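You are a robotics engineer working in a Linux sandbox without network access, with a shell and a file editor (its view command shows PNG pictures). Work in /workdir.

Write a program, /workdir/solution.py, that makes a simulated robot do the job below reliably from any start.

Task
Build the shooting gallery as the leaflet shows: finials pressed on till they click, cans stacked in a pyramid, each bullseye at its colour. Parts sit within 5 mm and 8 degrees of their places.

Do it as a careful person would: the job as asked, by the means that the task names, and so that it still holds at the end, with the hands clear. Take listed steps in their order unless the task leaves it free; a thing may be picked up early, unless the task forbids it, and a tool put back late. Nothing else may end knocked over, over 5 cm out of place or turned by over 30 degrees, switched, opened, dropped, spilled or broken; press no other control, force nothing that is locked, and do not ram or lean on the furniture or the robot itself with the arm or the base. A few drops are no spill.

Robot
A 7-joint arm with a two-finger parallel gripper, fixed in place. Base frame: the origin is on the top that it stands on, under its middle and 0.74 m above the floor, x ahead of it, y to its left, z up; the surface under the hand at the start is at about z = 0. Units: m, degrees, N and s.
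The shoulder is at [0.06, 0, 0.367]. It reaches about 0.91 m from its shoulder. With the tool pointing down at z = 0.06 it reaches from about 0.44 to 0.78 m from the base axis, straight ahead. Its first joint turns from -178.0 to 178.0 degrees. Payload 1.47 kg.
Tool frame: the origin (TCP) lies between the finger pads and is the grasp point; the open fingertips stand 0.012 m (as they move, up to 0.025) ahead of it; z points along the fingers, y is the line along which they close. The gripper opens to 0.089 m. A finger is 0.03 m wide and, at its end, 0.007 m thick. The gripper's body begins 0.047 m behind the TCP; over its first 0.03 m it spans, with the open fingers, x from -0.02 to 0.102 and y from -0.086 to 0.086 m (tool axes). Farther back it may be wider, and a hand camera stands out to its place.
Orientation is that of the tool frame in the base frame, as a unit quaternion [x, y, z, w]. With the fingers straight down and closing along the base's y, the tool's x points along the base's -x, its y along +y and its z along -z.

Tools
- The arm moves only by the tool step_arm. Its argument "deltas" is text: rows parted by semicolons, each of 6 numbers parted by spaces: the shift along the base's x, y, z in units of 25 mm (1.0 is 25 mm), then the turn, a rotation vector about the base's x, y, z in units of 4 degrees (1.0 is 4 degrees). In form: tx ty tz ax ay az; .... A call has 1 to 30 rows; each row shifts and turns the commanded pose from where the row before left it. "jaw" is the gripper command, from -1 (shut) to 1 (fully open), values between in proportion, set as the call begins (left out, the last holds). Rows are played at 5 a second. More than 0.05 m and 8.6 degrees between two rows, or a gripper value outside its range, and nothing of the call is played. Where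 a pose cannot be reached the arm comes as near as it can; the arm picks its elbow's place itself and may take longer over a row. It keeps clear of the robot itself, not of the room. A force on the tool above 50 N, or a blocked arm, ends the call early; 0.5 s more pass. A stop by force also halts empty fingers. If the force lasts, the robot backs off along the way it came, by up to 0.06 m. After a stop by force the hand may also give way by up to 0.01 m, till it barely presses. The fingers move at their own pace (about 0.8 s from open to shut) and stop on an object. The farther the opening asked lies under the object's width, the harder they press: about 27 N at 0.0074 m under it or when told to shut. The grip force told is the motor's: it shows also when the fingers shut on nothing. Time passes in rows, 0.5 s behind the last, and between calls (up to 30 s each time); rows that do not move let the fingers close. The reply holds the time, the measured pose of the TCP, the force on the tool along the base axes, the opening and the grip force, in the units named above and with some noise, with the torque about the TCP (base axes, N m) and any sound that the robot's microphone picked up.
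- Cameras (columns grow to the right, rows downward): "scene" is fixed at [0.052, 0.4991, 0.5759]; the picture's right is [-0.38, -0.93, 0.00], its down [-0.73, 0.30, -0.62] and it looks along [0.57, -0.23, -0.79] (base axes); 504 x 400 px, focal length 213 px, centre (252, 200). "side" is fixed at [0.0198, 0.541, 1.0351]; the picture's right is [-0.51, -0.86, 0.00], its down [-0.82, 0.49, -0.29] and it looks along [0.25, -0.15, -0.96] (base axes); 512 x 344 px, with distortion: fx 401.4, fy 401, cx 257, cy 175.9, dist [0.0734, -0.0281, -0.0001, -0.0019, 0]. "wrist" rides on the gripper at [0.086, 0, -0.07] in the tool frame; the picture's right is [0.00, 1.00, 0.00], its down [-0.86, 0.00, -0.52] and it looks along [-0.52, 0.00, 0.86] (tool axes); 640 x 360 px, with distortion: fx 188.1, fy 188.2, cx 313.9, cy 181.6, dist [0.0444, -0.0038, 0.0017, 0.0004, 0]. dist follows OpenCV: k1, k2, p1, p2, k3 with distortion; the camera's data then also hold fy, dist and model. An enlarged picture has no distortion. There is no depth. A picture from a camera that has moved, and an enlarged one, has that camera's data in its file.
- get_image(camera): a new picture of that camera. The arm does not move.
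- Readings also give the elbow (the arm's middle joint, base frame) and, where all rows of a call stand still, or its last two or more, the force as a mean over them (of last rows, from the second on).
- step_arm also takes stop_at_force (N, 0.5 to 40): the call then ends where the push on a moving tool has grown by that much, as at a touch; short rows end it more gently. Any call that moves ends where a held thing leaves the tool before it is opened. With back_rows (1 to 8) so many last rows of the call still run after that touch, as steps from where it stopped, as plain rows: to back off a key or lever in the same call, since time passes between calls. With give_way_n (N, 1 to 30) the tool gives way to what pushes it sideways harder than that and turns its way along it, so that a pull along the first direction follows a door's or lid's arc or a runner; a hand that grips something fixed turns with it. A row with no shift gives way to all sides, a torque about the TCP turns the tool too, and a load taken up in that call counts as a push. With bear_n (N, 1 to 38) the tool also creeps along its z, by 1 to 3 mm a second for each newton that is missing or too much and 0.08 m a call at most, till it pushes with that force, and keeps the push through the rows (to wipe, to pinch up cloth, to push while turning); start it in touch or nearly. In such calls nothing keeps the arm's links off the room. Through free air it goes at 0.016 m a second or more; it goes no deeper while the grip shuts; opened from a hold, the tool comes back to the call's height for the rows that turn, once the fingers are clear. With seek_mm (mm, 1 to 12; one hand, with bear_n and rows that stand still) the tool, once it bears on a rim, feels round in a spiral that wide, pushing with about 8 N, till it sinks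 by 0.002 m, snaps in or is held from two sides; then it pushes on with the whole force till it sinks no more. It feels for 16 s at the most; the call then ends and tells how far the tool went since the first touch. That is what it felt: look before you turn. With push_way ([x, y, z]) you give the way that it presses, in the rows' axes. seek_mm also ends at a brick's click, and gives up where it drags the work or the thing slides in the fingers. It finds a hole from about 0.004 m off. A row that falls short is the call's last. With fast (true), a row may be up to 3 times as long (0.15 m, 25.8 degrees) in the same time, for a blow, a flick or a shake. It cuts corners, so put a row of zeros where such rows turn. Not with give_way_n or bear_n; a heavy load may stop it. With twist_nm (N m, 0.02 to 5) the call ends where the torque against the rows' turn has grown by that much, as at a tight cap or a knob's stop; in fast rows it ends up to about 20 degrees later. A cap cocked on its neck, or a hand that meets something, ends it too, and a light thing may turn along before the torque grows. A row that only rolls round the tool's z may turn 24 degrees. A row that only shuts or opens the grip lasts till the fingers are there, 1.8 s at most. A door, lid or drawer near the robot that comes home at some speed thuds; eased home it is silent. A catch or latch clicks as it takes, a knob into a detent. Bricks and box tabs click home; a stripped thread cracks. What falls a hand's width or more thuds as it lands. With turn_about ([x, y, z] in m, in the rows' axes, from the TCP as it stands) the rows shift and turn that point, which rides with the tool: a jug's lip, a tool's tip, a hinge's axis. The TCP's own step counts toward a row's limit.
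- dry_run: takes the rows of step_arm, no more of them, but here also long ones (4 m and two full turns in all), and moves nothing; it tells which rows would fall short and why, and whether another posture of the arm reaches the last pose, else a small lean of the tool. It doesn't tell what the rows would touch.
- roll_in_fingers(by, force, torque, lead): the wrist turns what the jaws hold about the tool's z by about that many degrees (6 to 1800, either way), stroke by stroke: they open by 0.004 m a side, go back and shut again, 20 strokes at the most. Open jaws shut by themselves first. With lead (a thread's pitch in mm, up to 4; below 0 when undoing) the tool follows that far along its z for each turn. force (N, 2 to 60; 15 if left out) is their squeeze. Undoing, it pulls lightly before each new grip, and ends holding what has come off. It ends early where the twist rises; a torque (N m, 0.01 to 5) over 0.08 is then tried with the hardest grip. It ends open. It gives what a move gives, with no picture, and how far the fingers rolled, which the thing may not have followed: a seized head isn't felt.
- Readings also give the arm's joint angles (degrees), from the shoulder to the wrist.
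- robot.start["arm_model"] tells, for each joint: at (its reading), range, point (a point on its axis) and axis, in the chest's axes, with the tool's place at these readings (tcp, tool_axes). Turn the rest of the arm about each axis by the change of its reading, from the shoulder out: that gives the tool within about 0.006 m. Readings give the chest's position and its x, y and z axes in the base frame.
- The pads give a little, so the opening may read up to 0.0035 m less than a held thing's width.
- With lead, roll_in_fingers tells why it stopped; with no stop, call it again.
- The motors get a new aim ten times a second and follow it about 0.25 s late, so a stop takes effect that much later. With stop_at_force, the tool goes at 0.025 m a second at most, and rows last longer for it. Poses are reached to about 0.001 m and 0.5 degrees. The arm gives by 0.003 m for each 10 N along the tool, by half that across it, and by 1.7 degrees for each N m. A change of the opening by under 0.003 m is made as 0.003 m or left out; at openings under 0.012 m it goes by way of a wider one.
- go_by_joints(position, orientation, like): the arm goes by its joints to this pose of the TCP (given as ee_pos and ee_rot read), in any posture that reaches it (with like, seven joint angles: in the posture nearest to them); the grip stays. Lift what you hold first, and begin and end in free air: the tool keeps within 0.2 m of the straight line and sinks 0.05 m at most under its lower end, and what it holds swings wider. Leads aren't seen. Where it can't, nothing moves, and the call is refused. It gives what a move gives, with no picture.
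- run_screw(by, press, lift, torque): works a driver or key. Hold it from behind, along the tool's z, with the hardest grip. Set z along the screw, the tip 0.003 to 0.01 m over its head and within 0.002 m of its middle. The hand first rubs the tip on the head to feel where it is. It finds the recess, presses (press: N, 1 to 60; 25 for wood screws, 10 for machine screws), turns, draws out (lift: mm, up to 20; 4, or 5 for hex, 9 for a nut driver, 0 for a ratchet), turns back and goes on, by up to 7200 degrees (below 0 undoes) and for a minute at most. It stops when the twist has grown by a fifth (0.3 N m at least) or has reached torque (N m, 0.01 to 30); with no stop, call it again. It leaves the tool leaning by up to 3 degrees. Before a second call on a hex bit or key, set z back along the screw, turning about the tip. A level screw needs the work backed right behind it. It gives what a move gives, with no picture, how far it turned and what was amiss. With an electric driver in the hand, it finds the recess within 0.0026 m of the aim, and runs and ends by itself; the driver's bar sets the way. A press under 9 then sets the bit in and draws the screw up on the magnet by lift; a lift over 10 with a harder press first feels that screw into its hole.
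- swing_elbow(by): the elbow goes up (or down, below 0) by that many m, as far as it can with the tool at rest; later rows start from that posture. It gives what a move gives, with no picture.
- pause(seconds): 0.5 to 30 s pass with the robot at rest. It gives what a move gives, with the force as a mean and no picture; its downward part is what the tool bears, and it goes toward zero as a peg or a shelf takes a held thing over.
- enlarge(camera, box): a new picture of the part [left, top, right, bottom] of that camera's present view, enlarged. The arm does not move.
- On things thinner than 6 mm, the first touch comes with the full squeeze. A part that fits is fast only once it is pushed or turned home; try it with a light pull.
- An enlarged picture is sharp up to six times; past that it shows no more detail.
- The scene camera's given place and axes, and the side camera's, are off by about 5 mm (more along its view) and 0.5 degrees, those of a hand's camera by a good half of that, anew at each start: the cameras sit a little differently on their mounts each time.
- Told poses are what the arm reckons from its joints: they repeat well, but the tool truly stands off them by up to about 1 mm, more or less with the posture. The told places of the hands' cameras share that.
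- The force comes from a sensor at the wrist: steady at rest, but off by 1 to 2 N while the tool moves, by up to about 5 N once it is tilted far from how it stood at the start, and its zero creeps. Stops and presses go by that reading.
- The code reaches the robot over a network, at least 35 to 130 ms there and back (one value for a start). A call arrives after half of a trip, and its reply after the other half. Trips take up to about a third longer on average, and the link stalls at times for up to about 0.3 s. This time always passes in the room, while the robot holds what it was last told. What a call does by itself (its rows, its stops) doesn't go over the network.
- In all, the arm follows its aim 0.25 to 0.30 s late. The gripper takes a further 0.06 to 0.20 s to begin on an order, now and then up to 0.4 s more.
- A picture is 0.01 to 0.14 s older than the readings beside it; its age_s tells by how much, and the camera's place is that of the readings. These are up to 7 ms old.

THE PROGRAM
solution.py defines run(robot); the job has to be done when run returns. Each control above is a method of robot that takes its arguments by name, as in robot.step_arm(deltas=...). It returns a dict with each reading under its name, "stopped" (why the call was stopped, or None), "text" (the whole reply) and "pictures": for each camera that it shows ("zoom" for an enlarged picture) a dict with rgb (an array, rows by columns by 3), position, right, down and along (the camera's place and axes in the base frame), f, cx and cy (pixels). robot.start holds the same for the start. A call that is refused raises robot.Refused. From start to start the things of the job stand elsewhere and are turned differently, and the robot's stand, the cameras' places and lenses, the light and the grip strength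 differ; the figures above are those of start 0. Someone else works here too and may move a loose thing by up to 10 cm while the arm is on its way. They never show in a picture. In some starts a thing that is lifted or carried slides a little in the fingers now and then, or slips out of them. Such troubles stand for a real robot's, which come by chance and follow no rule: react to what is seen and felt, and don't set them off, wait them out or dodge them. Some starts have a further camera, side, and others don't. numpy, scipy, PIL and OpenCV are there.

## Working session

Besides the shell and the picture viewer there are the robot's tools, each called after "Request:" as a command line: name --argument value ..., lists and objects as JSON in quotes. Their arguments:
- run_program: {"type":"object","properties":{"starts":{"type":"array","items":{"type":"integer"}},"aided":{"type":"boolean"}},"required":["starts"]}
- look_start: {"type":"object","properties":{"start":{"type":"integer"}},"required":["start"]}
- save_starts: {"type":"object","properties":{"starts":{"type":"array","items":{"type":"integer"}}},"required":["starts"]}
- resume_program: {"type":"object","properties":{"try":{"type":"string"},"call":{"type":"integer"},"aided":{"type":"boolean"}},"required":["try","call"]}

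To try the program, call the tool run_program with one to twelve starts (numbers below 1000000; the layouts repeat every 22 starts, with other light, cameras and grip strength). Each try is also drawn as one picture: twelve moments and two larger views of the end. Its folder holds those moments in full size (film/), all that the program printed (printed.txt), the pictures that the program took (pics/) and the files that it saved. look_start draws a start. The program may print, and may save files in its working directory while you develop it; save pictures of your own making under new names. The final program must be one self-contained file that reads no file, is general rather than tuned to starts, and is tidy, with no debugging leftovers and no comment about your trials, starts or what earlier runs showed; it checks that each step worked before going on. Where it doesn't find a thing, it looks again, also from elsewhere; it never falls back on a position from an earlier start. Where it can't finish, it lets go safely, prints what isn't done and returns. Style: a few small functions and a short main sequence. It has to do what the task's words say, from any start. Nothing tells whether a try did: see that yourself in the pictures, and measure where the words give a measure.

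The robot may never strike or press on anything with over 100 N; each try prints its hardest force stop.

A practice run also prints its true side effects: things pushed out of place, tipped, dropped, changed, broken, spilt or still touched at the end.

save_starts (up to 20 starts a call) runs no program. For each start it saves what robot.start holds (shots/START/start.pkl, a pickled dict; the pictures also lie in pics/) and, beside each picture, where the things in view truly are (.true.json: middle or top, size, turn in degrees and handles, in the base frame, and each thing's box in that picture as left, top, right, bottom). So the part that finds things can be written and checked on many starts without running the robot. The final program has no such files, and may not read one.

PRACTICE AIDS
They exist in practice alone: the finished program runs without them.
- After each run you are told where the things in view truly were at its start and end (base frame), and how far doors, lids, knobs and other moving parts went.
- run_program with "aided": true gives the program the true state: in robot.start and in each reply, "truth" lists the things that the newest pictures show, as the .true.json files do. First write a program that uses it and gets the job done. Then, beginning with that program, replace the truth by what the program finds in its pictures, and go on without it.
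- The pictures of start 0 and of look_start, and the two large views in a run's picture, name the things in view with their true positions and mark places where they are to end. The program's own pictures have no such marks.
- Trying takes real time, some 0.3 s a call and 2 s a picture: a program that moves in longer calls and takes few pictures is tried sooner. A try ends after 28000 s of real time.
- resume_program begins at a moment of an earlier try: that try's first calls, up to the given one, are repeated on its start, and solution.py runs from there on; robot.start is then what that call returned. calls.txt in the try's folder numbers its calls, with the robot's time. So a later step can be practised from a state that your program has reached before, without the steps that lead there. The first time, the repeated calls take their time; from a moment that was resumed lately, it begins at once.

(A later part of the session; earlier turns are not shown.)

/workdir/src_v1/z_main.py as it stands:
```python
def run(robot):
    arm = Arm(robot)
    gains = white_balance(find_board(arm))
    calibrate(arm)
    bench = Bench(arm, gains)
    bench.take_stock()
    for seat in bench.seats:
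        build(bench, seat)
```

```bash
cd /workdir; cat src/c_kit.py src/d_arm.py
```

```text
# ---------------------------------------------------------------- the kit

TABLE_TOP, BOARD_TOP, BLOCK_TOP, HOLE_FLOOR, POST_TOP = -11, 18, 36, 3, 128
PAD = 15.5
DOTS = (-90, -30, 30, 90)
MAT, BOARD = box(span(351), (-124, 176), (TABLE_TOP, 0)), box(span(145), span(80), (0, BOARD_TOP))
BLOCK = box(span(54), span(18, -2), (BOARD_TOP, BLOCK_TOP))
TABLE = box(span(1500), span(1500), (-100, TABLE_TOP))
LEAFLET = box(span(211), (0, 60), (0, 311)).put(at(0, 197, TABLE_TOP) @ turn(x=-27.3))
TUB = box((382, 620), (-31, 280), (TABLE_TOP, 68))
SURROUND, LABEL = box(span(157), span(92), (0, 12)), box(span(53), span(9, -107), span(0.1))
ROOM = [TABLE, MAT, BOARD, BLOCK, SURROUND, LEAFLET, TUB, box(span(1500), (400, 500), (0, 1500))]


def dot(x):
    return Shape(ring(7.8, BOARD_TOP, x, -68), "colour")


BOARD_SHAPES = [
    *map(dot, DOTS),
    *(Shape(ring(12.5, BLOCK_TOP, x, -2), "dark") for x in (-29, 0, 29)),
    *(Shape(ring(14.5, BLOCK_TOP, x, -2), "bright") for x in (-29, 0, 29)),
    Shape(corners(span(145), span(80), [BOARD_TOP]), "any")]


def ground(points):
    """The height of the surface under each point."""
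    tops = [np.where((np.abs(points[..., :2] - solid.pose[:2, 3]) < solid.half[:2]).all(-1),
                     solid.pose[2, 3] + solid.half[2], TABLE_TOP) for solid in (MAT, BOARD, BLOCK)]
    return np.max(tops, axis=0)


@dataclass(eq=False)
class Rest:
    """A way in which a part stands or lies on a level surface.

    pose:   the part's pose over the origin
    yaws:   the headings at which it is searched for
    shapes: the outlines that it shows
    grips:  poses of the fingertips over the origin, each with a cost
    """
    pose: np.ndarray
    yaws: range
    shapes: list
    grips: list


@dataclass(eq=False)
class Kind:
    """A sort of part.

    turns:  motions that leave it looking the same
    rests:  how it may stand or lie, upright first
    holder: what keeps it upright on the mat at first
    rolls:  by how much the jaws may be askew as they close on it
    """
    name: str
    solids: list
    turns: list
    rests: list
    holder: list = ()
    rolls: tuple = (0,)

    def __post_init__(self):
        self.skin = np.concatenate([solid.skin(6) for solid in self.solids])

    def cloud(self, pose):
        return apply(pose, self.skin)

    def rest(self, pose):
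        return min(self.rests, key=lambda rest: tilt(pose @ inv(rest.pose)))

    def stance(self, pose):
        """The frame of the surface on which it would rest in this pose."""
        return pose @ inv(self.rest(pose).pose)

    def alike(self, pose):
        """The poses that look the same and have the same side up."""
        level = self.rest(pose).pose
        return [pose @ turned for turned in self.turns if tilt(level @ turned @ inv(level)) < 1]

    def width(self, grip):
        """How far apart the jaws are when they hold it."""
        solid, axis = self.solids[0], np.abs(grip[:3, 1] @ self.solids[0].pose[:3, :3])
        return 2 * solid.half[axis.argmax()]


@dataclass(eq=False)
class Part:
    """A part, and other poses that it may have instead."""
    kind: Kind
    colour: str
    pose: np.ndarray
    rivals: list = ()

    @property
    def solids(self):
        return [solid.put(self.pose) for solid in self.kind.solids]


def grips(height, leans, offsets=(0,), yaws=(0,), cost=0.0):
    """Hand poses with the pads' lowest corner at this height, leaning and shifted toward the camera."""
    return [(turn(z=yaw) @ at(offset, 0, height + PAD * abs(np.sin(np.radians(lean)))) @ turn(y=lean),
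             cost + abs(lean) / 40 + abs(offset) / 60) for lean, offset, yaw in product(leans, offsets, yaws)]


def tipping_grips(height, x, z, leans=range(30, 61, 5)):
    """Hand poses that lean toward +x, so as to tip a part up. The edge of the fingertips passes through (x, z)."""
    return [(at(x + (z - height) / np.tan(np.radians(lean)), 0, height) @ turn(y=lean) @ at(-PAD) @ turn(z=yaw),
             1 + abs(lean - 45) / 40) for lean, yaw in product(leans, (0, 180))]


def pinches(x, z):
    """Hand poses that have the point (x, z) well between the pads."""
    return [(at(x, 0, z) @ turn(y=lean) @ at(-spot, 0, -depth) @ turn(z=yaw), abs(lean) / 40 + abs(spot) / 15 + 5 / depth)
            for lean, spot, depth, yaw in product(range(-50, 51, 10), (-11, -6, 0, 6, 11), (3.5, 7), (0, 180))]


def yaw_turns(step, flips=()):
    return [flip @ turn(z=yaw) for flip in (np.eye(4), *flips) for yaw in range(0, 360, step)]


def upside_down(height):
    return at(z=height) @ turn(x=180)


def lying(radius, middle, roll=0):
    """The pose of a part that lies with its top toward +x."""
    return at(-middle, 0, radius) @ turn(y=90) @ turn(z=roll)


def near_side(points, eye):
    return (points[:, :2] * (eye[:2] - points[:, :2])).sum(1) > 0


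def clear_of_disc(points, eye):
    rays = (eye - points) / norm(eye - points, axis=1)[:, None]
    return (points[:, 2] < 21) & (DISC.distance(points + rays * np.arange(2, 60, 4)[:, None, None]).min(0) > 0.3)


def face_ring(radius, y):
    return apply(at(z=43) @ turn(x=90), ring(radius, -y))


UPRIGHT, ANY_WAY = np.eye(4), (0, 180)

POST_SHAPES = [
    Shape(np.r_[corners(span(11), span(13), [0]), corners(span(12), span(14), [1, 125])], "any"),
    Shape(corners(span(12), span(14), [125]), "any",
          lambda points, eye: (eye[2] > 130) & ((points[:, 0] < 4) | (np.abs(points[:, 1]) > 7))),
    Shape(np.r_[ring(4.2, 125, -4), ring(4.2, 145, -4), ring(2.2, 149, -4)], "any"),
    Shape(corners([12], span(3.5), [0, 118]), "dark", lambda points, eye: (eye[0] > 30) & (points[:, 2] < 115))]
POST = Kind("post", [box(span(12), span(14), (0, 125)), cylinder(4.2, (125, 149), -4)], [UPRIGHT], [
    Rest(UPRIGHT, range(0, 360, 45), POST_SHAPES, grips(90, range(-30, 31, 10), yaws=(0, 90, 180, 270))),
    *(Rest(lying(radius, 62, roll), range(0, 360, 6), POST_SHAPES,
           tipping_grips(4, 25, 12) + tipping_grips(4, 5, 12) + grips(6, (-20, 0, 20), (-30, 0, 30), ANY_WAY))
      for radius, roll in ((12, 0), (14, 90), (12, 180), (14, 270)))],
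    [box(span(20), span(22), (0, 12))])

SLAT_OUTLINE = Shape(np.r_[corners(span(114.5), span(3), [2, 34]), corners(span(112.5), span(3), [0, 36])], "colour")
SLAT_TOP = Shape(corners(span(113.5), span(3), [36]), "any")
SLAT = Kind("slat", [box(span(114.5), span(3), (0, 36))], yaw_turns(180, [upside_down(36)]), [
    Rest(UPRIGHT, range(0, 180, 2), [SLAT_OUTLINE, SLAT_TOP],
         [grip for height, cost in ((6, 0), (16, 0.8)) for offsets, extra in (((20, 30), 0), ((-70, -55, -35, 50, 70), 0.7))
          for grip in grips(height, range(-20, 21, 5), offsets, cost=cost + extra)]),
    Rest(at(0, 18, 3) @ turn(x=90), range(0, 180, 3), [SLAT_OUTLINE], grips(1, [0], (-60, -30, 0, 30, 60)))],
    [box(span(6, x), span(11), (0, 12)) for x in (-85, 85)], (0, *range(-9, 0), *range(1, 10)))

BEAM = Kind("beam", [box(span(140), span(14), (0, 12))], yaw_turns(180), [
    Rest(UPRIGHT, range(0, 180, 3),
         [Shape(corners(span(140), span(14), [0, 12]), "colour"), *(Shape(ring(6.5, 12, x), "dark") for x in (-124, 124))],
         grips(2.5, range(-15, 16, 5), (-90, -80, -70, 35, 50, 70, 80, 90)))], rolls=(0, -3, 3, -6, 6))

FINIAL_OUTLINE = Shape(np.concatenate([ring(*size) for size in ((9.9, 0), (10.5, 0.6), (10.5, 13), (9, 18), (4.5, 21))]), "any")
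FINIAL = Kind("finial", [cylinder(10.5, (0, 20))], yaw_turns(10), [
    Rest(UPRIGHT, range(1), [Shape(ring(9, 18), "any", near_side), FINIAL_OUTLINE],
         grips(3, range(-35, 36, 5), (-6, 0, 6)) + grips(6, range(-20, 21, 10), (-6, 0, 6), cost=0.5)),
    Rest(lying(10.5, 10), range(0, 360, 45), [FINIAL_OUTLINE], tipping_grips(1.5, -4, 10.5) + pinches(-3.5, 10.5)),
    Rest(upside_down(21), range(1), [Shape(ring(9.9, 0), "any"), Shape(ring(5, 0), "dark"), FINIAL_OUTLINE],
         tipping_grips(1.5, 0, 12) + pinches(0, 14))])

CAN_BAND = [Shape(ring(12.5, z), "colour", near_side) for z in (6, 22)]
CAN = Kind("can", [cylinder(12.5, (0, 28))], yaw_turns(10, [upside_down(28)]), [
    Rest(UPRIGHT, range(1), [Shape(ring(12, 28), "any"), *CAN_BAND], grips(3.5, range(-40, 41, 5), (-6, 0, 3, 6))),
    Rest(lying(12.5, 14), range(0, 180, 30), [Shape(np.r_[ring(12.5, 0), ring(12.5, 28)], "any"), *CAN_BAND],
         tipping_grips(2, -3, 12.5) + pinches(0, 12.5))])

DISC = cylinder(20, span(3)).put(at(z=43) @ turn(x=90))
BULLSEYE_SHAPES = [
    Shape(np.r_[face_ring(20, -3), face_ring(20, 3)], "colour", lambda points, _: points[:, 2] > 26),
    Shape(np.r_[corners(span(6.2), span(2.2), [0]), corners(span(7), span(3), [0.8, 24])], "any", clear_of_disc)]
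BULLSEYE = Kind(
    "bullseye", [DISC, box(span(7), span(3), (0, 25))], yaw_turns(180), [
        Rest(UPRIGHT, range(0, 180, 15), BULLSEYE_SHAPES, grips(42, range(-30, 31, 10))),
        Rest(lying(3, 43, 90), range(0, 360, 30), BULLSEYE_SHAPES, tipping_grips(1, -2.5, 3.5) + grips(1, [0], yaws=ANY_WAY)),
        Rest(at(z=20) @ turn(y=72) @ at(z=-43), range(0, 360, 15), BULLSEYE_SHAPES, tipping_grips(8, 0, 16, range(20, 56, 5)))],
    [box(span(15), span(11), (0, 12))], (0, -4, 4, -7, 7, -10, 10))


@dataclass(eq=False)
class Seat:
    """A place for a part.

    depth:  how far it is let down into its guides
    push:   the force that brings it home, in N
    shapes: outlines to aim by
    """
    kind: Kind
    colour: str
    pose: np.ndarray
    depth: float = 0
    push: float = 3
    shapes: list = ()
    part: Part = None


def hole(x, y, half_x, half_y):
    """The two rims of a chamfered hole in the board."""
    return [Shape(corners(span(half_x + grow, x), span(half_y + grow, y), [BOARD_TOP - 1.2 + grow]), "any")
            for grow in (0, 1.2)]


def peg(x):
    tip = ring(2.2, POST_TOP + 24, x, 54)
    return [Shape(np.r_[ring(4.2, POST_TOP + 12, x, 54), ring(4.2, POST_TOP + 20, x, 54), tip], "any"), Shape(tip, "any")]


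def leaflet(side, dots):
    """The seats in the leaflet's order. Each row of cans begins at this side, 1 for right and -1 for left."""
    slats, rows = zip(("green", "teal", "blue"), BOARD_TOP + 36 * np.arange(3)), [(29, 0, -29), (14.5, -14.5), (0,)]
    return [
        *(Seat(POST, "wood", at(x, 54, HOLE_FLOOR) @ turn(z=yaw), BOARD_TOP - HOLE_FLOOR, 10, hole(x, 54, 12.2, 14.2))
          for x, yaw in ((-120, 0), (120, 180))),
        *(Seat(SLAT, colour, at(0, 54, z), POST_TOP - z, 5) for colour, z in slats),
        Seat(BEAM, "red", at(0, 54, POST_TOP), 24, 6),
        *(Seat(FINIAL, "white", at(x, 54, POST_TOP + 12), 12, 5, peg(x)) for x in (-124, 124)),
        *(Seat(CAN, "orange", at(side * x, -2, BLOCK_TOP + 28 * row)) for row, xs in enumerate(rows) for x in xs),
        *(Seat(BULLSEYE, colour, at(x, -52, HOLE_FLOOR), BOARD_TOP - HOLE_FLOOR, 6, [*hole(x, -52, 7.3, 3.3), dot(x)])
          for colour, x in zip(dots, DOTS))]


# ---------------------------------------------------------------- the arm

TOOL = at(z=25) @ turn(x=180)
MOUNT = at(86, 0, 95) @ turn(y=31.08) @ turn(z=-90) @ turn(x=180)
WIDEST = 88.8
SHOULDER, NEAREST, FARTHEST = np.array([60.0, 0.0, 367.0]), 225, 720
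STAND = [box(span(140), (-132, 215), (68, 100)), cylinder(85, (0, 68)), cylinder(80, (100, 480), 60),
         cylinder(40, (100, 1100), -105, 170)]


def finger_rise(opening):
    """The fingertips move on an arc: how far they stand back at this opening."""
    return (opening / 2 - 10) ** 2 / 91


def finger_solids(opening):
    half, rise = opening / 2, finger_rise(opening)
    pieces = [(PAD, 0, 7.5, 0, 39), (9, 7.5, 13.5, 8, 39), (14, 4, 17, 39, 72)]
    return [box(span(x), (side * (half + inner), side * (half + outer)), (rise + low, rise + high))
            for side in (-1, 1) for x, inner, outer, low, high in pieces]


@lru_cache
def hand_cloud(opening):
    """Points on the hand, with the radius of the ball that each stands for."""
    half, rise = opening / 2, finger_rise(opening)
    elbow = [np.interp(opening, [6, 25, 40, 89], values) for values in ([56, 65, 70, 87], [64, 68, 72, 92])]
    joints = np.array([(half + 15, rise + 42), (half + 26, rise + 55), elbow, (52, elbow[1] + 30)])
    link = np.concatenate([np.linspace(a, b, 6) for a, b in zip(joints, joints[1:])])
    fine = [solid.skin(6) for solid in finger_solids(opening)]
    fine += [np.c_[np.full(len(link), x), side * link[:, 0], link[:, 1]] for x in (-7, 7) for side in (-1, 1)]
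    fine.append(box(span(14), span(14), span(14)).put(at(92, 0, 107) @ turn(y=36)).skin(7))
    coarse = [box((-20, 27), span(52), (72, 105)), box((-33, 37), span(52), (105, 165)),
              box((-58, -30), span(18), (105, 147)), box((35, 90), span(6), (120, 150))]
    fine, coarse = np.concatenate(fine), np.concatenate([solid.skin(13) for solid in coarse])
    wrist = np.linspace([0, 0, 190], [0, 0, 340], 6)
    return np.r_[fine, coarse, wrist], np.repeat([0, 2, 55], [len(fine), len(coarse), len(wrist)])


class Arm:
    """The robot, moved and read in the kit frame."""

    def __init__(self, robot):
        self.robot, self.reading, self.kit = robot, robot.start, np.eye(4)
        self.lens = robot.start["pictures"]["wrist"]
        self.mount, self.heard = MOUNT, ""

    @property
    def hand(self):
        tool = at(*1000 * np.asarray(self.reading["ee_pos"]))
        tool[:3, :3] = Rotation.from_quat(self.reading["ee_rot"]).as_matrix()
        return inv(self.kit) @ tool @ inv(TOOL)

    @property
    def opening(self):
        return 1000 * self.reading["opening"]

    @property
    def shoulder(self):
        return apply(inv(self.kit), SHOULDER)

    def stretch(self, hand):
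        """How far the wrist is from the shoulder."""
        return norm(apply(hand, [0, 0, 272]) - self.shoulder)

    def within_reach(self, hand, margin=0):
        """The pose, shifted toward or away from the shoulder if it is too far or too near."""
        x, y, z = apply(hand, [0, 0, 272]) - self.shoulder
        stretch = np.clip(norm([x, y, z]), NEAREST + margin, FARTHEST - margin)
        return at(*np.array([x, y]) * (np.sqrt(stretch ** 2 - z ** 2) / np.hypot(x, y) - 1)) @ hand

    def outward(self, hand):
        return heading(apply(hand, [0, 0, 272]) - self.shoulder)

    def swing(self, hand):
        """How far the camera is turned away from pointing outward. The last joint ends at 175 degrees."""
        return wrap(self.outward(hand) - heading(hand[:, 0]))

    def between(self, start, end, spacing):
        """Poses along the straight line, turning the way that the last joint allows."""
        yaws = [heading(start[:, 0]), heading(end[:, 0])]
        yaw = wrap(self.outward(end) - self.outward(start)) - self.swing(end) + self.swing(start)
        leans = [turn(z=-angle) @ at(*-pose[:3, 3]) @ pose for angle, pose in zip(yaws, (start, end))]
        lean, shift = difference(*leans), end[:3, 3] - start[:3, 3]
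        count = int(np.ceil(max(norm(shift) / spacing, (abs(yaw) + norm(lean)) / min(spacing / 3, 8), 1)))
        return [at(*start[:3, 3] + share * shift) @ turn(z=yaws[0] + share * yaw) @ motion(share * lean) @ leans[0]
                for share in np.arange(1, count + 1) / count]

    def rows(self, poses, longest=45):
        tools, rows = [self.kit @ pose @ TOOL for pose in [self.hand, *poses]], []
        for step in map(difference, tools, tools[1:]):
            count = int(max(norm(step[:3]) / longest, norm(step[3:]) / longest / 0.18)) + 1
            rows += [" ".join(f"{value:.4f}" for value in step / count / np.repeat([25, 4], 3))] * count
        return rows

    def play(self, rows, **options):
        """Returns why the robot stopped early, if it did."""
        for first in range(0, len(rows), 30):
            self.reading = self.robot.step_arm(deltas=";".join(rows[first:first + 30]), **options)
            self.heard += self.reading.get("heard") or ""
            if self.reading["stopped"]:
                return self.reading["stopped"]

    def follow(self, poses, **options):
        return self.play(self.rows([*poses, poses[-1]]), **options)

    def move(self, hand, spacing=30, **options):
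        return self.follow(self.between(self.hand, hand, spacing), **options)

    def settle(self, hand, point):
        """Corrects the pose in small steps until this point of the hand frame is where it should be."""
        for _ in range(3):
            if norm(apply(self.hand, point) - apply(hand, point)) > 0.45:
                self.follow([hand])

    def reaches(self, poses):
        """Asks the robot whether it can go through these poses."""
        steps = [pose for a, b in zip([self.hand, *poses], poses) for pose in self.between(a, b, 100)[::-5][::-1]]
        return "would fall short" not in self.robot.dry_run(deltas=";".join(self.rows(steps, 500)))

    def open_to(self, opening):
        self.play(["0 0 0 0 0 0"] * 3, jaw=float(np.clip(2 * opening / WIDEST - 1, -1, 1)))

    def holds(self, width):
        return self.reading["finger_force"] > 8 and -4 < self.opening - width < 3

    def wrist_view(self, picture):
        hand = self.hand
        hand[:3, :3] = (inv(self.kit) @ told_camera(picture) @ inv(MOUNT))[:3, :3]
        palm = box((-20, 27), span(self.opening / 2 + 45), (70, 165))
        return View(picture, hand @ self.mount, hand, [solid.put(hand) for solid in (*finger_solids(self.opening + 1), palm)])

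    def look(self, points=None):
        """A picture from the hand's camera, enlarged round the points if any are given."""
        size = np.array(self.lens["rgb"].shape[1::-1])
        if points is not None:
            pixels = View(self.lens, self.hand @ self.mount).project(points).clip(0, size)
            half = size * np.clip(((np.ptp(pixels, axis=0) + 16) / size).max(), 1 / 6, 1) / 2
            middle = np.clip((pixels.min(0) + pixels.max(0)) / 2, half, size - half)
        if points is None or half[0] > 0.4 * size[0]:
            return self.wrist_view(self.robot.get_image(camera="wrist")["pictures"]["wrist"])
        frame = [int(value) for value in np.r_[middle - half, middle + half]]
        return self.wrist_view(self.robot.enlarge(camera="wrist", box=frame)["pictures"]["zoom"])
```

```bash
cd /workdir; cat src/h_bench.py src/i_plan.py
```

```text
# ---------------------------------------------------------------- what is where

def clearance(points, solids, radii=0.0):
    """The least gap between the points, or balls round them, and the solids; 30 mm counts as plenty."""
    lows, highs = np.array([solid.bounds for solid in solids]).transpose(1, 0, 2)
    apart = np.maximum(lows - (points.T + radii).max(1), (points.T - radii).min(1) - highs).max(1)
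    gap = 30
    for number in np.argsort(apart):
        if apart[number] < gap:
            gap = min(gap, (solids[number].distance(points) - radii).min())
    return gap


class Bench:
    """The arm, the room and the parts, as far as they are known."""

    def __init__(self, arm, board_view):
        self.arm, self.gains, self.parts, self.holders = arm, white_balance(board_view), [], []
        self.fixed = ROOM + [solid.put(inv(arm.kit)) for solid in STAND]
        self.seats = leaflet(1 if arm.shoulder[0] > 0 else -1, dot_colours(board_view, self.gains))

    def solids(self, without=None):
        return self.fixed + self.holders + [solid for part in self.parts if part is not without for solid in part.solids]

    def next_seat(self):
        return next((seat for seat in self.seats if not seat.part), None)

    def loose(self, kind, colour):
        seated = [seat.part for seat in self.seats]
        return [part for part in self.parts if (part.kind, part.colour) == (kind, colour) and part not in seated]

    def route(self, end, load):
        """Poses that lead up, across and down, no higher than is needed to pass everything."""
        arm, routes = self.arm, []
        start, solids = arm.hand, self.solids(load[0] if load else None)
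        points, radii = hand_cloud(round(arm.opening))
        if load:
            cloud = load[0].kind.cloud(load[1])
            points, radii = np.r_[points, cloud], np.r_[radii, np.zeros(len(cloud))]

        def gap(poses):
            return min(clearance(apply(pose, points), solids, radii) for pose in poses)

        for aside, rise in product((0, 55), range(0, 260, 15)):
            height, out = max(start[2, 3], end[2, 3]) + rise, at(y=aside) @ start
            stops = [start, out, *(arm.within_reach(at(z=height - pose[2, 3]) @ pose) for pose in (out, end)), end]
            legs = [arm.between(a, b, 15) for a, b in zip(stops, stops[1:])]
            legs[2] = [arm.within_reach(pose) for pose in legs[2]]
            worst = gap(legs[2]) - 10
            routes.append((min(worst, gap(legs[0] + legs[1] + legs[3]) - 1) if worst > -8 else worst, legs))
            if routes[-1][0] >= 0:
                break
        worst, legs = max(routes, key=lambda route: route[0])
        print('travel', aside, rise, round(worst, 1), end[:3, 3])  # dev
        if worst < -6:
            raise Trouble("there is no free way for the hand")
        return [pose for leg in legs for pose in [*leg[::-2][::-1], leg[-1]]]

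    def travel(self, end, opening=None, load=None):
        """Brings the hand to a pose, either with this opening or with a load: a part and its pose in the hand."""
        arm = self.arm
        if opening and opening < arm.opening - 2:
            arm.open_to(opening)
        must(arm.follow(self.route(end, load)))
        if opening and opening > arm.opening + 2:
            arm.open_to(opening)

    def look(self, points, without=None):
        """One close picture of the points, or two if they stretch far."""
        arm = self.arm
        whole = View(arm.lens, arm.hand @ arm.mount)
        points = points[whole.sees(points)]
        if len(points) < 2:
            return []
        rows = whole.project(points)[:, 1]
        groups = [rows <= rows.mean(), rows > rows.mean()] if np.ptp(rows) > 170 else [rows > 0]
        views = [arm.look(points[group]) for group in groups]
        for view in views:
            view.blockers += self.solids(without)[5:]
        return views

    def survey(self):
        views = []
        for x, y in [(-270, -30), (-270, 150), (-90, 150), (-90, -30), (90, -30), (90, 150), (270, 150), (270, -30)]:
            self.travel(viewpoint(self.arm, x, y, 330, 90, -20), WIDEST)
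            views += [self.arm.look(corners(span(190, x), span(115, y), [0])), self.arm.look()]
        _pk.dump(([(v.picture, v.camera, v.hand) for v in views], self.arm.kit, self.arm.mount), open('survey.pkl', 'wb'))  # dev
        return Survey(views, self.gains)

    def inspect(self, survey, kind, colour, poses):
        """Looks at a doubtful place from three sides, and also tries the part propped up on something."""
        cloud, views = np.concatenate([kind.cloud(pose) for pose in poses]), []
        x, y, _ = cloud.mean(0)
        for right, back in ((-75, -45), (75, -45), (0, 80)):
            self.travel(viewpoint(self.arm, x + right, min(y + back, 190), 330, 90, -20), WIDEST)
            views.append(self.arm.look(corners(*zip(cloud.min(0) - 12, cloud.max(0) + 12))))
            views[-1].blockers += self.solids()[5:]
        fits = survey.rank(kind, colour, poses, views)
        if fits[0][0] < 0.75:
            fits += survey.rank(kind, colour, [at(z=6) @ pose for _, pose in fits[:8]], views, True)
        fits.sort(key=lambda result: -result[0])
        print('inspect', kind.name, colour, round(x), round(y), ' '.join('%d:%.2f' % (kind.rests.index(kind.rest(p)), q) for q, p in fits[:5])); _shot(views, kind.rest(fits[0][1]).shapes, fits[0][1])  # dev
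        return fits

    def room_for(self, kind, pose):
        """Whether such a part could have this pose, given what is known to be there."""
        others = [solid for solid in self.solids()[4:] if solid not in self.holders] + [box(span(205), (205, 400), span(50))]
        return np.mean(np.min([solid.distance(kind.cloud(pose)) for solid in others], axis=0) < 1) < 0.25

    def accept(self, kind, colour, fits, least):
        """Adds the part to the known ones if its best fit is good enough."""
        merit, pose = fits[0]
        if merit < least or not self.room_for(kind, pose):
            return False
        rivals = [pose]
        for worth, other in fits:
            if worth > 0.65 * merit and all(norm(difference(other, same)) > 25 for r in rivals for same in kind.alike(r)):
                rivals.append(other)
        self.parts.append(Part(kind, colour, pose, rivals[1:5]))
        print('find', kind.name, colour, '%.2f' % merit, 'rest', kind.rests.index(kind.rest(pose)), difference(np.eye(4), kind.stance(pose)).round(), ' '.join('%d:%.2f' % (kind.rests.index(kind.rest(p)), q) for q, p in fits[1:4]), 'rivals', len(rivals) - 1)  # dev
        return True

    def find(self, survey, kind, colour):
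        """Looks for as many parts of this sort as are still needed."""
        seats, doubtful = [seat for seat in self.seats if (seat.kind, seat.colour, seat.part) == (kind, colour, None)], []
        survey.block([LEAFLET, TUB] + [solid for solid in self.solids()[len(ROOM):] if solid.skin(99)[:, 2].max() > 70])
        guesses = chain(survey.guesses(kind, colour, lambda pose: self.room_for(kind, pose), len(seats) + 7),
                        [(0.3, [seat.pose]) for seat in seats if seat is self.next_seat()])
        for score, poses in guesses:
            fits = survey.rank(kind, colour, poses, survey.views)
            print('      ', ' '.join('%d:%.2f' % (kind.rests.index(kind.rest(p)), q) for q, p in fits[:8])) if VERBOSE else 0  # dev
            if not self.accept(kind, colour, fits, 0.58 if tilt(fits[0][1]) < 1 else 0.8):
                doubtful.append((score + fits[0][0], [pose for _, pose in fits[:3]] + poses))
            if len(self.loose(kind, colour)) == len(seats):
                return
        for _, poses in sorted(doubtful, key=lambda place: -place[0])[:5]:
            if len(self.loose(kind, colour)) < len(seats) and self.room_for(kind, poses[0]):
                self.accept(kind, colour, self.inspect(survey, kind, colour, poses), 0.42)

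    def take_stock(self):
        """Forgets where the loose parts were and finds them anew, the large ones first."""
        survey = self.survey()
        self.parts = [seat.part for seat in self.seats if seat.part]
        sorts = {(seat.kind, seat.colour) for seat in self.seats if not seat.part}
        for kind, colour in sorted(sorts, key=lambda sort: (-norm(sort[0].solids[0].half), sort[1])):
            self.find(survey, kind, colour)
        self.holders = self.holders or [solid.put(part.pose) for part in self.parts for solid in part.kind.holder]


# ---------------------------------------------------------------- choosing a grip

HOVER, SLACK, LONGEST_DROP = 35, 12, 10


@dataclass(eq=False)
class Plan:
    """The hand's pose at the pick, its pose on the part from then on, and where the part is to go."""
    cost: float
    part: Part
    pick: np.ndarray
    grip: np.ndarray
    seat: Seat

    @property
    def width(self):
        return self.part.kind.width(self.grip)


def release_opening(width):
    return max(width + 4, 13)


def reach_cost(arm, hand):
    """How awkward a pose of the hand is for the arm."""
    stretches = [arm.stretch(at(z=rise) @ hand) for rise in (0, 60)]
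    spare, swing = min(min(stretches) - NEAREST, FARTHEST - max(stretches)), abs(arm.swing(hand))
    if spare < 0 or swing > 158:
        return np.inf
    return 2 * np.exp(-spare / 12) + (swing / 135) ** 6 + swing / 900 + (tilt(hand) / 65) ** 4


def room_cost(hand, width, opening, solids, limit):
    """How tight it is for the hand to come down to a pose, and whether its camera's sight is blocked."""
    clouds = hand_cloud(round(width)), hand_cloud(round(opening))
    if min(clearance(apply(hand, points), ROOM[:4], radii) for points, radii in clouds) < 0.8:
        return np.inf
    line = np.linspace(apply(hand, MOUNT[:3, 3]) + [0, 0, HOVER], hand[:3, 3] + [0, 0, 20], 25)
    (points, radii), gap, blind = clouds[1], 30, 2.5 * (clearance(line, solids) < 6)
    for rise in (0, 12, 25, 45, 70, 110):
        if gap >= 1 and blind + 6 * np.exp(-gap / 2) < limit:
            gap = min(gap, clearance(apply(at(z=rise) @ hand, points), solids, radii))
    return blind + 6 * np.exp(-gap / 2) if gap >= 1 else np.inf


def best_hand(bench, part, hands, width, opening, limit):
    """The cost and the number of the best of these hand poses, if it costs less than the limit."""
    solids, best = bench.solids(part)[4:], (limit, None)
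    for cost, number in sorted((reach_cost(bench.arm, hand), n) for n, hand in enumerate(hands)):
        if cost < best[0]:
            cost += room_cost(hands[number], width, opening, solids, best[0] - cost)
            best = (cost, number) if cost < best[0] else best
    return best


def grip_options(kind, pose):
    """Yields the costs of the grips on a part, each as it is made and as it is once the part lies square in the jaws."""
    rest = kind.rest(pose)
    options = [(cost + abs(roll) / 2.5, tips, roll) for (tips, cost), roll in product(rest.grips, kind.rolls)]
    for cost, tips, roll in sorted(options, key=lambda option: option[0]):
        width = kind.width(inv(rest.pose) @ tips)
        hand = tips @ at(z=-finger_rise(width))
        askew = moved(hand, [0, 0, abs(np.radians(roll)) * (width + SLACK) / 2, roll, 0, 0])
        yield cost, inv(rest.pose) @ askew, inv(rest.pose) @ hand


def releases(kind, grip, seats, longest_drop):
    """The seats with the hand poses at which the part can be let go there, raised if the fingers need it."""
    found, level = [], np.eye(4)
    level[:3, :3] = seats[0].pose[:3, :3]
    for turned in kind.turns:
        hand = level @ turned @ grip
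        if abs(hand[2, 1]) < 0.02 and tilt(hand) < 65:
            fingers = apply(seats[0].pose @ turned @ grip, hand_cloud(round(kind.width(grip)))[0])
            drop = max(0, 1.5 - fingers[:, 2].min()) if longest_drop else 0
            found += [(seat, drop, seat.pose @ turned @ grip) for seat in seats if drop <= longest_drop]
    return found


def choose_grip(bench, part, pose, seats, refused, longest_drop=0):
    """The best plan that takes the part from this pose to one of the seats, or None."""
    kind, plan, limit, starts = part.kind, None, 14, part.kind.alike(pose)
    for cost, askew, grip in grip_options(kind, pose):
        ends = releases(kind, grip, seats, longest_drop) if seats and cost < limit else []
        if not ends:
            continue
        width, cost = kind.width(grip), cost + min(drop for _, drop, _ in ends) / 5
        picks = [start @ askew for start in starts]
        picks = [pick for pick in picks if all(np.abs(difference(pick, other)).max() > 2 for other in refused)]
        first, pick = best_hand(bench, part, picks, width, width + SLACK, limit - cost)
        if pick is None:
            continue
        hands = [at(z=drop) @ hand for _, drop, hand in ends]
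        second, end = best_hand(bench, part, hands, width, release_opening(width), limit - cost - first)
        if end is not None:
            (seat, drop, hand), limit = ends[end], cost + first + second
            target = Seat(kind, part.colour, at(z=drop) @ seat.pose) if longest_drop else seat
            plan = Plan(limit, part, picks[pick], inv(seat.pose) @ hand, target)
    return plan


def stopovers(bench, part, rest):
    """Free places on the mat at which the part could rest this way for a moment, the handiest first."""
    spots, solids = level_grid((-300, 301), (-90, 141), 0, 20).reshape(-1, 3), bench.solids(part)[2:]
    room = np.min([solid.distance(spots + [0, 0, 8]) for solid in solids], axis=0)
    costs = [norm(spot - part.pose[:3, 3]) / 400 - min(gap, 45) / 20 + abs(bench.arm.stretch(at(*spot)) - 480) / 300
             for spot, gap in zip(spots, room)]
    chosen = []
    for spot in spots[np.argsort(costs)]:
        if all(norm(spot - other) > 55 for other in chosen):
            chosen.append(spot)
    poses = [at(*spot) @ turn(z=yaw) @ rest.pose for spot in chosen[:6] for yaw in range(0, 360, 45)[:len(rest.yaws)]]
    return [Seat(part.kind, part.colour, pose) for pose in poses if clearance(part.kind.cloud(pose), solids) > 8]


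def next_move(bench, part, pose, seat, refused=()):
    """A plan that takes the part to its seat, or else tips it nearer to upright on the mat."""
    plan, rests = choose_grip(bench, part, pose, [seat], refused), part.kind.rests
    for rest in rests[:rests.index(part.kind.rest(pose))]:
        plan = plan or choose_grip(bench, part, pose, stopovers(bench, part, rest), refused, LONGEST_DROP)
    return plan


def make_plan(bench, seat, refused):
    """A plan for the handiest part that suits the seat. If need be, it is first moved to where it is handier."""
    parts = sorted(bench.loose(seat.kind, seat.colour), key=lambda part: norm(part.pose[:3, 3] - seat.pose[:3, 3]))
    if not parts:
        raise Trouble("none was found")
    for part in parts:
        plan = next_move(bench, part, part.pose, seat, refused)
        if plan:
            return plan
    for part in parts:
        for spot in stopovers(bench, part, part.kind.rest(part.pose)):
            onward = next_move(bench, part, spot.pose, seat)
            plan = onward and onward.cost < 7 and choose_grip(bench, part, part.pose, [spot], refused)
            if plan:
                return plan
    raise Trouble("there is no way to grip it")
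```

```bash
cd /workdir; cat src/j_steps.py src/z_main.py dev_tail.py build.py
```

```text
# ---------------------------------------------------------------- the steps

SLIDES = [(0.3, 0.3, 2, 0.2, 0.2, 0.2), (1, 0.3, 7, 0.3, 3, 0.3), (5, 0.5, 8, 1, 9, 1)]


def sight(bench, part, spread):
    """Looks closely at a part and corrects its pose."""
    kind, views, fits = part.kind, bench.look(part.kind.cloud(part.pose), part), []
    for pose in (part.pose, *part.rivals):
        rest = kind.rest(pose)
        twist = min(rest.yaws.step / 3, 8) if len(rest.yaws) > 1 else 0
        fits.append(fit(views, rest.shapes, pose, [*spread, twist], kind.stance(pose)))
    best = np.argmax([quality + 0.03 * (number == 0) for number, (_, quality) in enumerate(fits)])
    pose, quality = fits.pop(best)
    print('sight', kind.name, difference(part.pose, pose), round(quality, 2), [round(q, 2) for _, q in fits]); _shot(views, kind.rest(pose).shapes, pose)  # dev
    if quality < 0.45:
        raise Trouble("it is not where it should be")
    part.pose, part.rivals = pose, [other for other, worth in fits if worth > 0.8 * quality]


def above(hand, part):
    """The hand pose raised until the fingers are clear of the part."""
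    return at(z=max(HOVER, part.kind.cloud(part.pose)[:, 2].max() + 12 - hand[2, 3])) @ hand


def approach(bench, seat):
    """Brings the open hand over a part for this seat. Returns a plan that fits what is seen from there."""
    refused = []
    for _ in range(12):
        plan = make_plan(bench, seat, refused)
        part, before, end = plan.part, plan.part.pose, plan.seat.pose @ plan.grip
        print('plan', part.kind.name, part.colour, 'rest', part.kind.rests.index(part.kind.rest(before)), 'cost', round(plan.cost, 1), 'grip', difference(np.eye(4), plan.grip).round(1), 'pick', plan.pick[:3, 3].round(), 'yaw', round(heading(plan.pick[:, 0])), 'tilt', round(tilt(plan.pick)), 'roll', round(np.degrees(plan.pick[2, 1])), round(bench.arm.stretch(plan.pick)), 'seat' if plan.seat is seat else plan.seat.pose[:3, 3])  # dev
        if not bench.arm.reaches([above(plan.pick, part), plan.pick, at(z=plan.seat.depth + 30) @ end, end]):
            refused.append(plan.pick)
            continue
        bench.travel(above(plan.pick, part), plan.width + SLACK)
        sight(bench, part, [4, 4, 0.5, 0, 0])
        plan.pick = part.pose @ inv(before) @ plan.pick
        if norm(part.kind.cloud(part.pose) - part.kind.cloud(before), axis=1).max() < 4:
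            return plan
    raise Trouble("the arm cannot reach it")


def pick(bench, plan):
    """Grips the part and lifts it off, or out of its guides. Returns its pose in the hand."""
    arm, offset = bench.arm, plan.part.pose[:3, 3] - plan.seat.pose[:3, 3]
    must(arm.move(at(z=arm.hand[2, 3] - plan.pick[2, 3] - 5) @ plan.pick))
    if not arm.move(plan.pick, 5, stop_at_force=6):
        arm.settle(plan.pick, [0, 0, 0])
    x, y, z = (inv(arm.hand) @ plan.pick)[:3, 3]
    if norm([x, y, z]) > 3:
        raise Trouble("the fingers did not get round it")
    arm.open_to(0)
    print('closed', round(arm.opening, 1), np.array([x, y, z]), arm.reading['wrist_force'], arm.reading['torque'], arm.reading['finger_force'])  # dev
    if not arm.holds(plan.width):
        raise Trouble("the jaws did not close on it")
    guided = plan.seat.depth - offset[2] if norm(offset[:2]) < 10 else 0
    must(arm.move(at(z=18 + max(guided, 0)) @ plan.pick, 5))
    print('lifted', round(arm.opening, 1), arm.reading['wrist_force'], arm.reading['torque'])  # dev
    if not arm.holds(plan.width):
        raise Trouble("it slipped out of the fingers")
    return at(x, 0, z) @ inv(plan.grip)


def aim(bench, part, held, seat):
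    """Measures the part in the hand, where it may have slid, and its seat. Returns both poses."""
    kind, shapes = part.kind, part.kind.rest(seat.pose).shapes
    views = bench.look(np.concatenate([kind.cloud(bench.arm.hand @ held), *(shape.points for shape in seat.shapes)]), part)
    hand = views[0].hand if views else bench.arm.hand
    pivot = at(*apply(hand, [0, 0, 8])) @ turn(z=heading(hand[:, 1]) - 90)
    fits = [fit(views, shapes, hand @ held, spread, pivot) for spread in SLIDES]
    pose, quality = fits[np.argmax([quality - 0.06 * number for number, (_, quality) in enumerate(fits)])]
    print('in hand', difference(hand @ held, pose), [round(float(q), 2) for _, q in fits]); _shot(views, shapes, pose)  # dev
    if quality < 0.4:
        raise Trouble("it cannot be made out in the hand")
    for view in views:
        view.blockers += [solid.put(pose) for solid in kind.solids]
    shift, quality = fit(views, seat.shapes, np.eye(4), [1.2, 1.2, 0.3, 0, 0, 0])
    seat.shapes and (print('site', shift[:3, 3], round(quality, 2)), _shot(views, seat.shapes, shift, True))  # dev
    return inv(hand) @ pose, (shift if quality > 0.5 else np.eye(4)) @ seat.pose


def lower(arm, held, goal, seat):
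    """Lines the part up over its goal and lets it down till it bears. Returns how far short of the goal it is."""
    hand = goal @ inv(held)
    must(arm.move(at(z=seat.depth + 5) @ hand, 10, stop_at_force=10))
    arm.settle(at(z=seat.depth + 5) @ hand, held[:3, 3])
    print('lined up', difference(at(z=seat.depth + 5) @ goal, arm.hand @ held))  # dev
    stop = arm.move(at(z=-2 - seat.push * 0.35) @ hand, 3 if seat.depth < 30 else 5, stop_at_force=seat.push)
    print('lowered', difference(goal, arm.hand @ held), arm.reading['wrist_force'], arm.reading['torque'], round(arm.opening, 1), bool(stop))  # dev
    return (arm.hand @ held)[2, 3] - goal[2, 3]


def press(arm, hand):
    """Presses down at this pose, harder and harder, until a click is heard."""
    for force in (10, 16, 24, 32):
        if "snap" not in arm.heard:
            arm.move(at(z=-2 - 0.45 * force) @ hand, 3, stop_at_force=force)
            print('pressed', force, difference(hand, arm.hand), arm.reading['wrist_force'], round(arm.opening, 1), arm.heard)  # dev


def press_on_top(bench, part):
    """Presses a finial home with the shut fingertips."""
    hands = [at(*part.pose[:3, 3]) @ at(z=17) @ turned for turned in part.kind.turns]
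    _, best = best_hand(bench, part, hands, 0, 0, np.inf)
    if best is not None:
        bench.travel(at(z=HOVER) @ hands[best], 1)
        press(bench.arm, hands[best])
        must(bench.arm.move(at(z=HOVER) @ hands[best], 10))
    if "snap" not in bench.arm.heard:
        raise Trouble("it does not click")


def place(bench, plan, held):
    """Carries the part over its seat, lowers it until it is home, and lets go."""
    arm, part, seat = bench.arm, plan.part, plan.seat
    bench.travel(at(z=seat.depth + 30) @ seat.pose @ inv(held), load=(part, held))
    for x, y in ((0, 0), (0, 0), (1.2, 0), (-1.2, 0), (0, 1.2), (0, -1.2)):
        held, goal = aim(bench, part, held, seat)
        arm.heard = ""
        short = lower(arm, held, at(x, y) @ goal, seat)
        if not arm.holds(plan.width):
            raise Trouble("it slipped out of the fingers")
        if short < max(3.5, seat.depth / (2 if part.kind is FINIAL else 8)):
            break
        must(arm.move(at(z=seat.depth + 30) @ goal @ inv(held), 10))
    else:
        raise Trouble("it does not go in")
    hand = goal @ inv(held)
    if part.kind is FINIAL and seat.depth:
        press(arm, hand)
    arm.open_to(release_opening(plan.width))
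    part.pose, part.rivals = goal, []
    must(arm.move(above(hand, part), 10))


def put_back(bench, plan, held):
    """Sets a part that is still in the jaws down where it came from."""
    if bench.arm.holds(plan.width):
        bench.travel(at(z=HOVER) @ plan.pick, load=(plan.part, held))
        bench.arm.move(plan.pick, 5, stop_at_force=5)


def let_go(arm):
    """Lowers whatever is in the jaws until it bears, opens them and lifts the hand."""
    if arm.reading["finger_force"] > 8:
        if arm.opening > 3 and arm.reading["wrist_force"][2] < 2:
            arm.move(at(z=-max(arm.hand[2, 3] - 6, 0)) @ arm.hand, 5, stop_at_force=3)
        arm.open_to(release_opening(arm.opening) + 4)
    arm.move(at(z=np.clip(200 - arm.hand[2, 3], 0, 50)) @ arm.hand, 10, stop_at_force=15)


def in_place(part, seat):
    error = difference(seat.pose, part.pose)
    print('RESULT', part.kind.name, part.colour, error)  # dev
    return norm(error[:3]) < 3.5 and norm(error[3:]) < 5


def build(bench, seat):
    """Fills a seat and checks the result. A part that sits amiss is taken up again."""
    for _ in range(6):
        plan = approach(bench, seat)
        part, held = plan.part, pick(bench, plan)
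        try:
            place(bench, plan, held)
        except Trouble:
            put_back(bench, plan, held)
            raise
        if plan.seat is not seat:
            part.pose = at(z=-part.kind.stance(part.pose)[2, 3]) @ part.pose
        elif part.kind is FINIAL and "snap" not in bench.arm.heard:
            press_on_top(bench, part)
        sight(bench, part, [0.6, 0.6, 3, 1, 1] if plan.seat.depth else [4, 4, 0.4, 0, 0])
        if plan.seat is seat and (part.kind is FINIAL or in_place(part, seat)):
            seat.part = part
            return
    raise Trouble("it does not come to sit right")


def audit(bench):
    """Looks at the cans and bullseyes from the front. Frees the seats of those that are not in place."""
    seats = [seat for seat in bench.seats if seat.part and seat.kind in (CAN, BULLSEYE)]
    if seats:
        bench.travel(bench.arm.within_reach(at(0, -150, 260) @ turn(z=-90) @ at(*-MOUNT[:3, 3])), WIDEST)
    for seat in seats:
        try:
            sight(bench, seat.part, [0.6, 0.6, 3, 1, 1] if seat.depth else [4, 4, 0.4, 0, 0])
            seat.part = seat.part if in_place(seat.part, seat) else None
        except Trouble:
            seat.part = None


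def work(bench):
    """One round: finds the loose parts and fills the free seats in order, until something goes wrong."""
    try:
        bench.take_stock()
        while bench.next_seat():
            build(bench, bench.next_seat())
    except Trouble as trouble:
        seat = bench.next_seat()
        print(f"Trouble with the {seat.colour} {seat.kind.name}: {trouble}")
        let_go(bench.arm)
    audit(bench)


def run(robot):
    arm = Arm(robot)
    board_view = find_board(arm)
    calibrate(arm)
    bench = Bench(arm, board_view)
    for _ in range(6):
        if bench.next_seat():
            work(bench)
    missing = [f"{seat.colour} {seat.kind.name}" for seat in bench.seats if not seat.part]
    print("Not done: " + ", ".join(missing) if missing else "The shooting gallery is built.")


# ---------------------------------------------------------------- dev wrapper
import pickle as _pk, builtins as _b, traceback as _tb, time as _time
np.set_printoptions(precision=2, suppress=True, linewidth=170)
_run = run
_log = []
_file = None
def print(*a, **k):
    if _file:
        _b.print(f'[{len(_log)}]', *a, file=_file, flush=True)
        if str(a[0]).startswith(('Trouble', 'Not done', 'The shoot')): _b.print(f'[{len(_log)}]', *a)
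    else: _b.print(f'[{len(_log)}]', *a)
_shots = {}
def _shot(views, shapes, pose, again=False):
    for i, v in enumerate(views):
        name = 'o%04d.jpg' % (len(_log) - len(views) + 1 + i)
        im = _shots[name] if again else v.picture['rgb'].copy()
        for m in gather([v], shapes, pose, 0.8):
            s, ok = nearest_edges(m)
            for u, a, o in zip(m.pixels, s, ok): cv2.circle(im, tuple(np.rint(u).astype(int).tolist()), 1, (0, 255, 0) if o and abs(a) < 2.5 * np.hypot(.12 * m.scale, .5) else (255, 0, 255), -1)
        _shots[name] = im; cv2.imwrite(name, im[..., ::-1])
def _strip(r):
    r = dict(r)
    if r.get('pictures'): r['pictures'] = {c: {k: v for k, v in p.items() if k != 'rgb'} for c, p in r['pictures'].items()}
    return r
class _Rec:
    def __init__(s, robot): s.r, s.start, s.Refused = robot, robot.start, robot.Refused
    def __getattr__(s, name):
        def call(**k):
            try: r = getattr(s.r, name)(**k)
            except s.Refused as e:
                _log.append((name, k, {'refused': str(e)})); print('REFUSED', name, e); raise
            _log.append((name, k, _strip(r)))
            odd = {a: b for a, b in r.items() if a not in ('text', 'pictures', 'truth', 'elbow', 'chest position', 'chest axes', 'ee_rot', 'ee_pos', 't', 'wrist_force', 'mean force', 'torque', 'opening', 'finger_force', 'joint angles', 'every row is in reach', "joints allow a turn about the tool's z of") and b is not None}
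            odd = {a: str(b)[:70] for a, b in odd.items() if not (a.startswith('stopped in') or 'it has an f' in a or a == 'taken' or 'as much as was asked' in str(b))}
            if odd: print('  !', name, odd)
            return r
        return call
def run(robot):
    global _file
    _file = open('log.txt', 'w'); t = _time.time()
    try: _run(_Rec(robot))
    except Exception: print(_tb.format_exc()); _b.print(_tb.format_exc()[-600:])
    finally:
        _pk.dump((robot.start, _log), open('calls.pkl', 'wb'))
        _b.print('calls', len(_log), 'pictures', sum(bool(r.get('pictures')) for _, _, r in _log), 'real s', round(_time.time() - t))
import sys,glob
def source(main='src/z_main.py',dev=True):
    s=''.join(open(f).read() for f in sorted(glob.glob('src/[a-y]_*.py')))+open(main).read()
    if dev: return s+open('dev_tail.py').read()
    return ''.join(l for l in s.splitlines(True) if not l.rstrip().endswith('# dev'))
if __name__=='__main__':
    a=sys.argv[1:]
    s=source(dev=False) if a==['final'] else source(*a)
    compile(s,'solution.py','exec'); open('solution.py','w').write(s); print(len(s.splitlines()),'lines')
```

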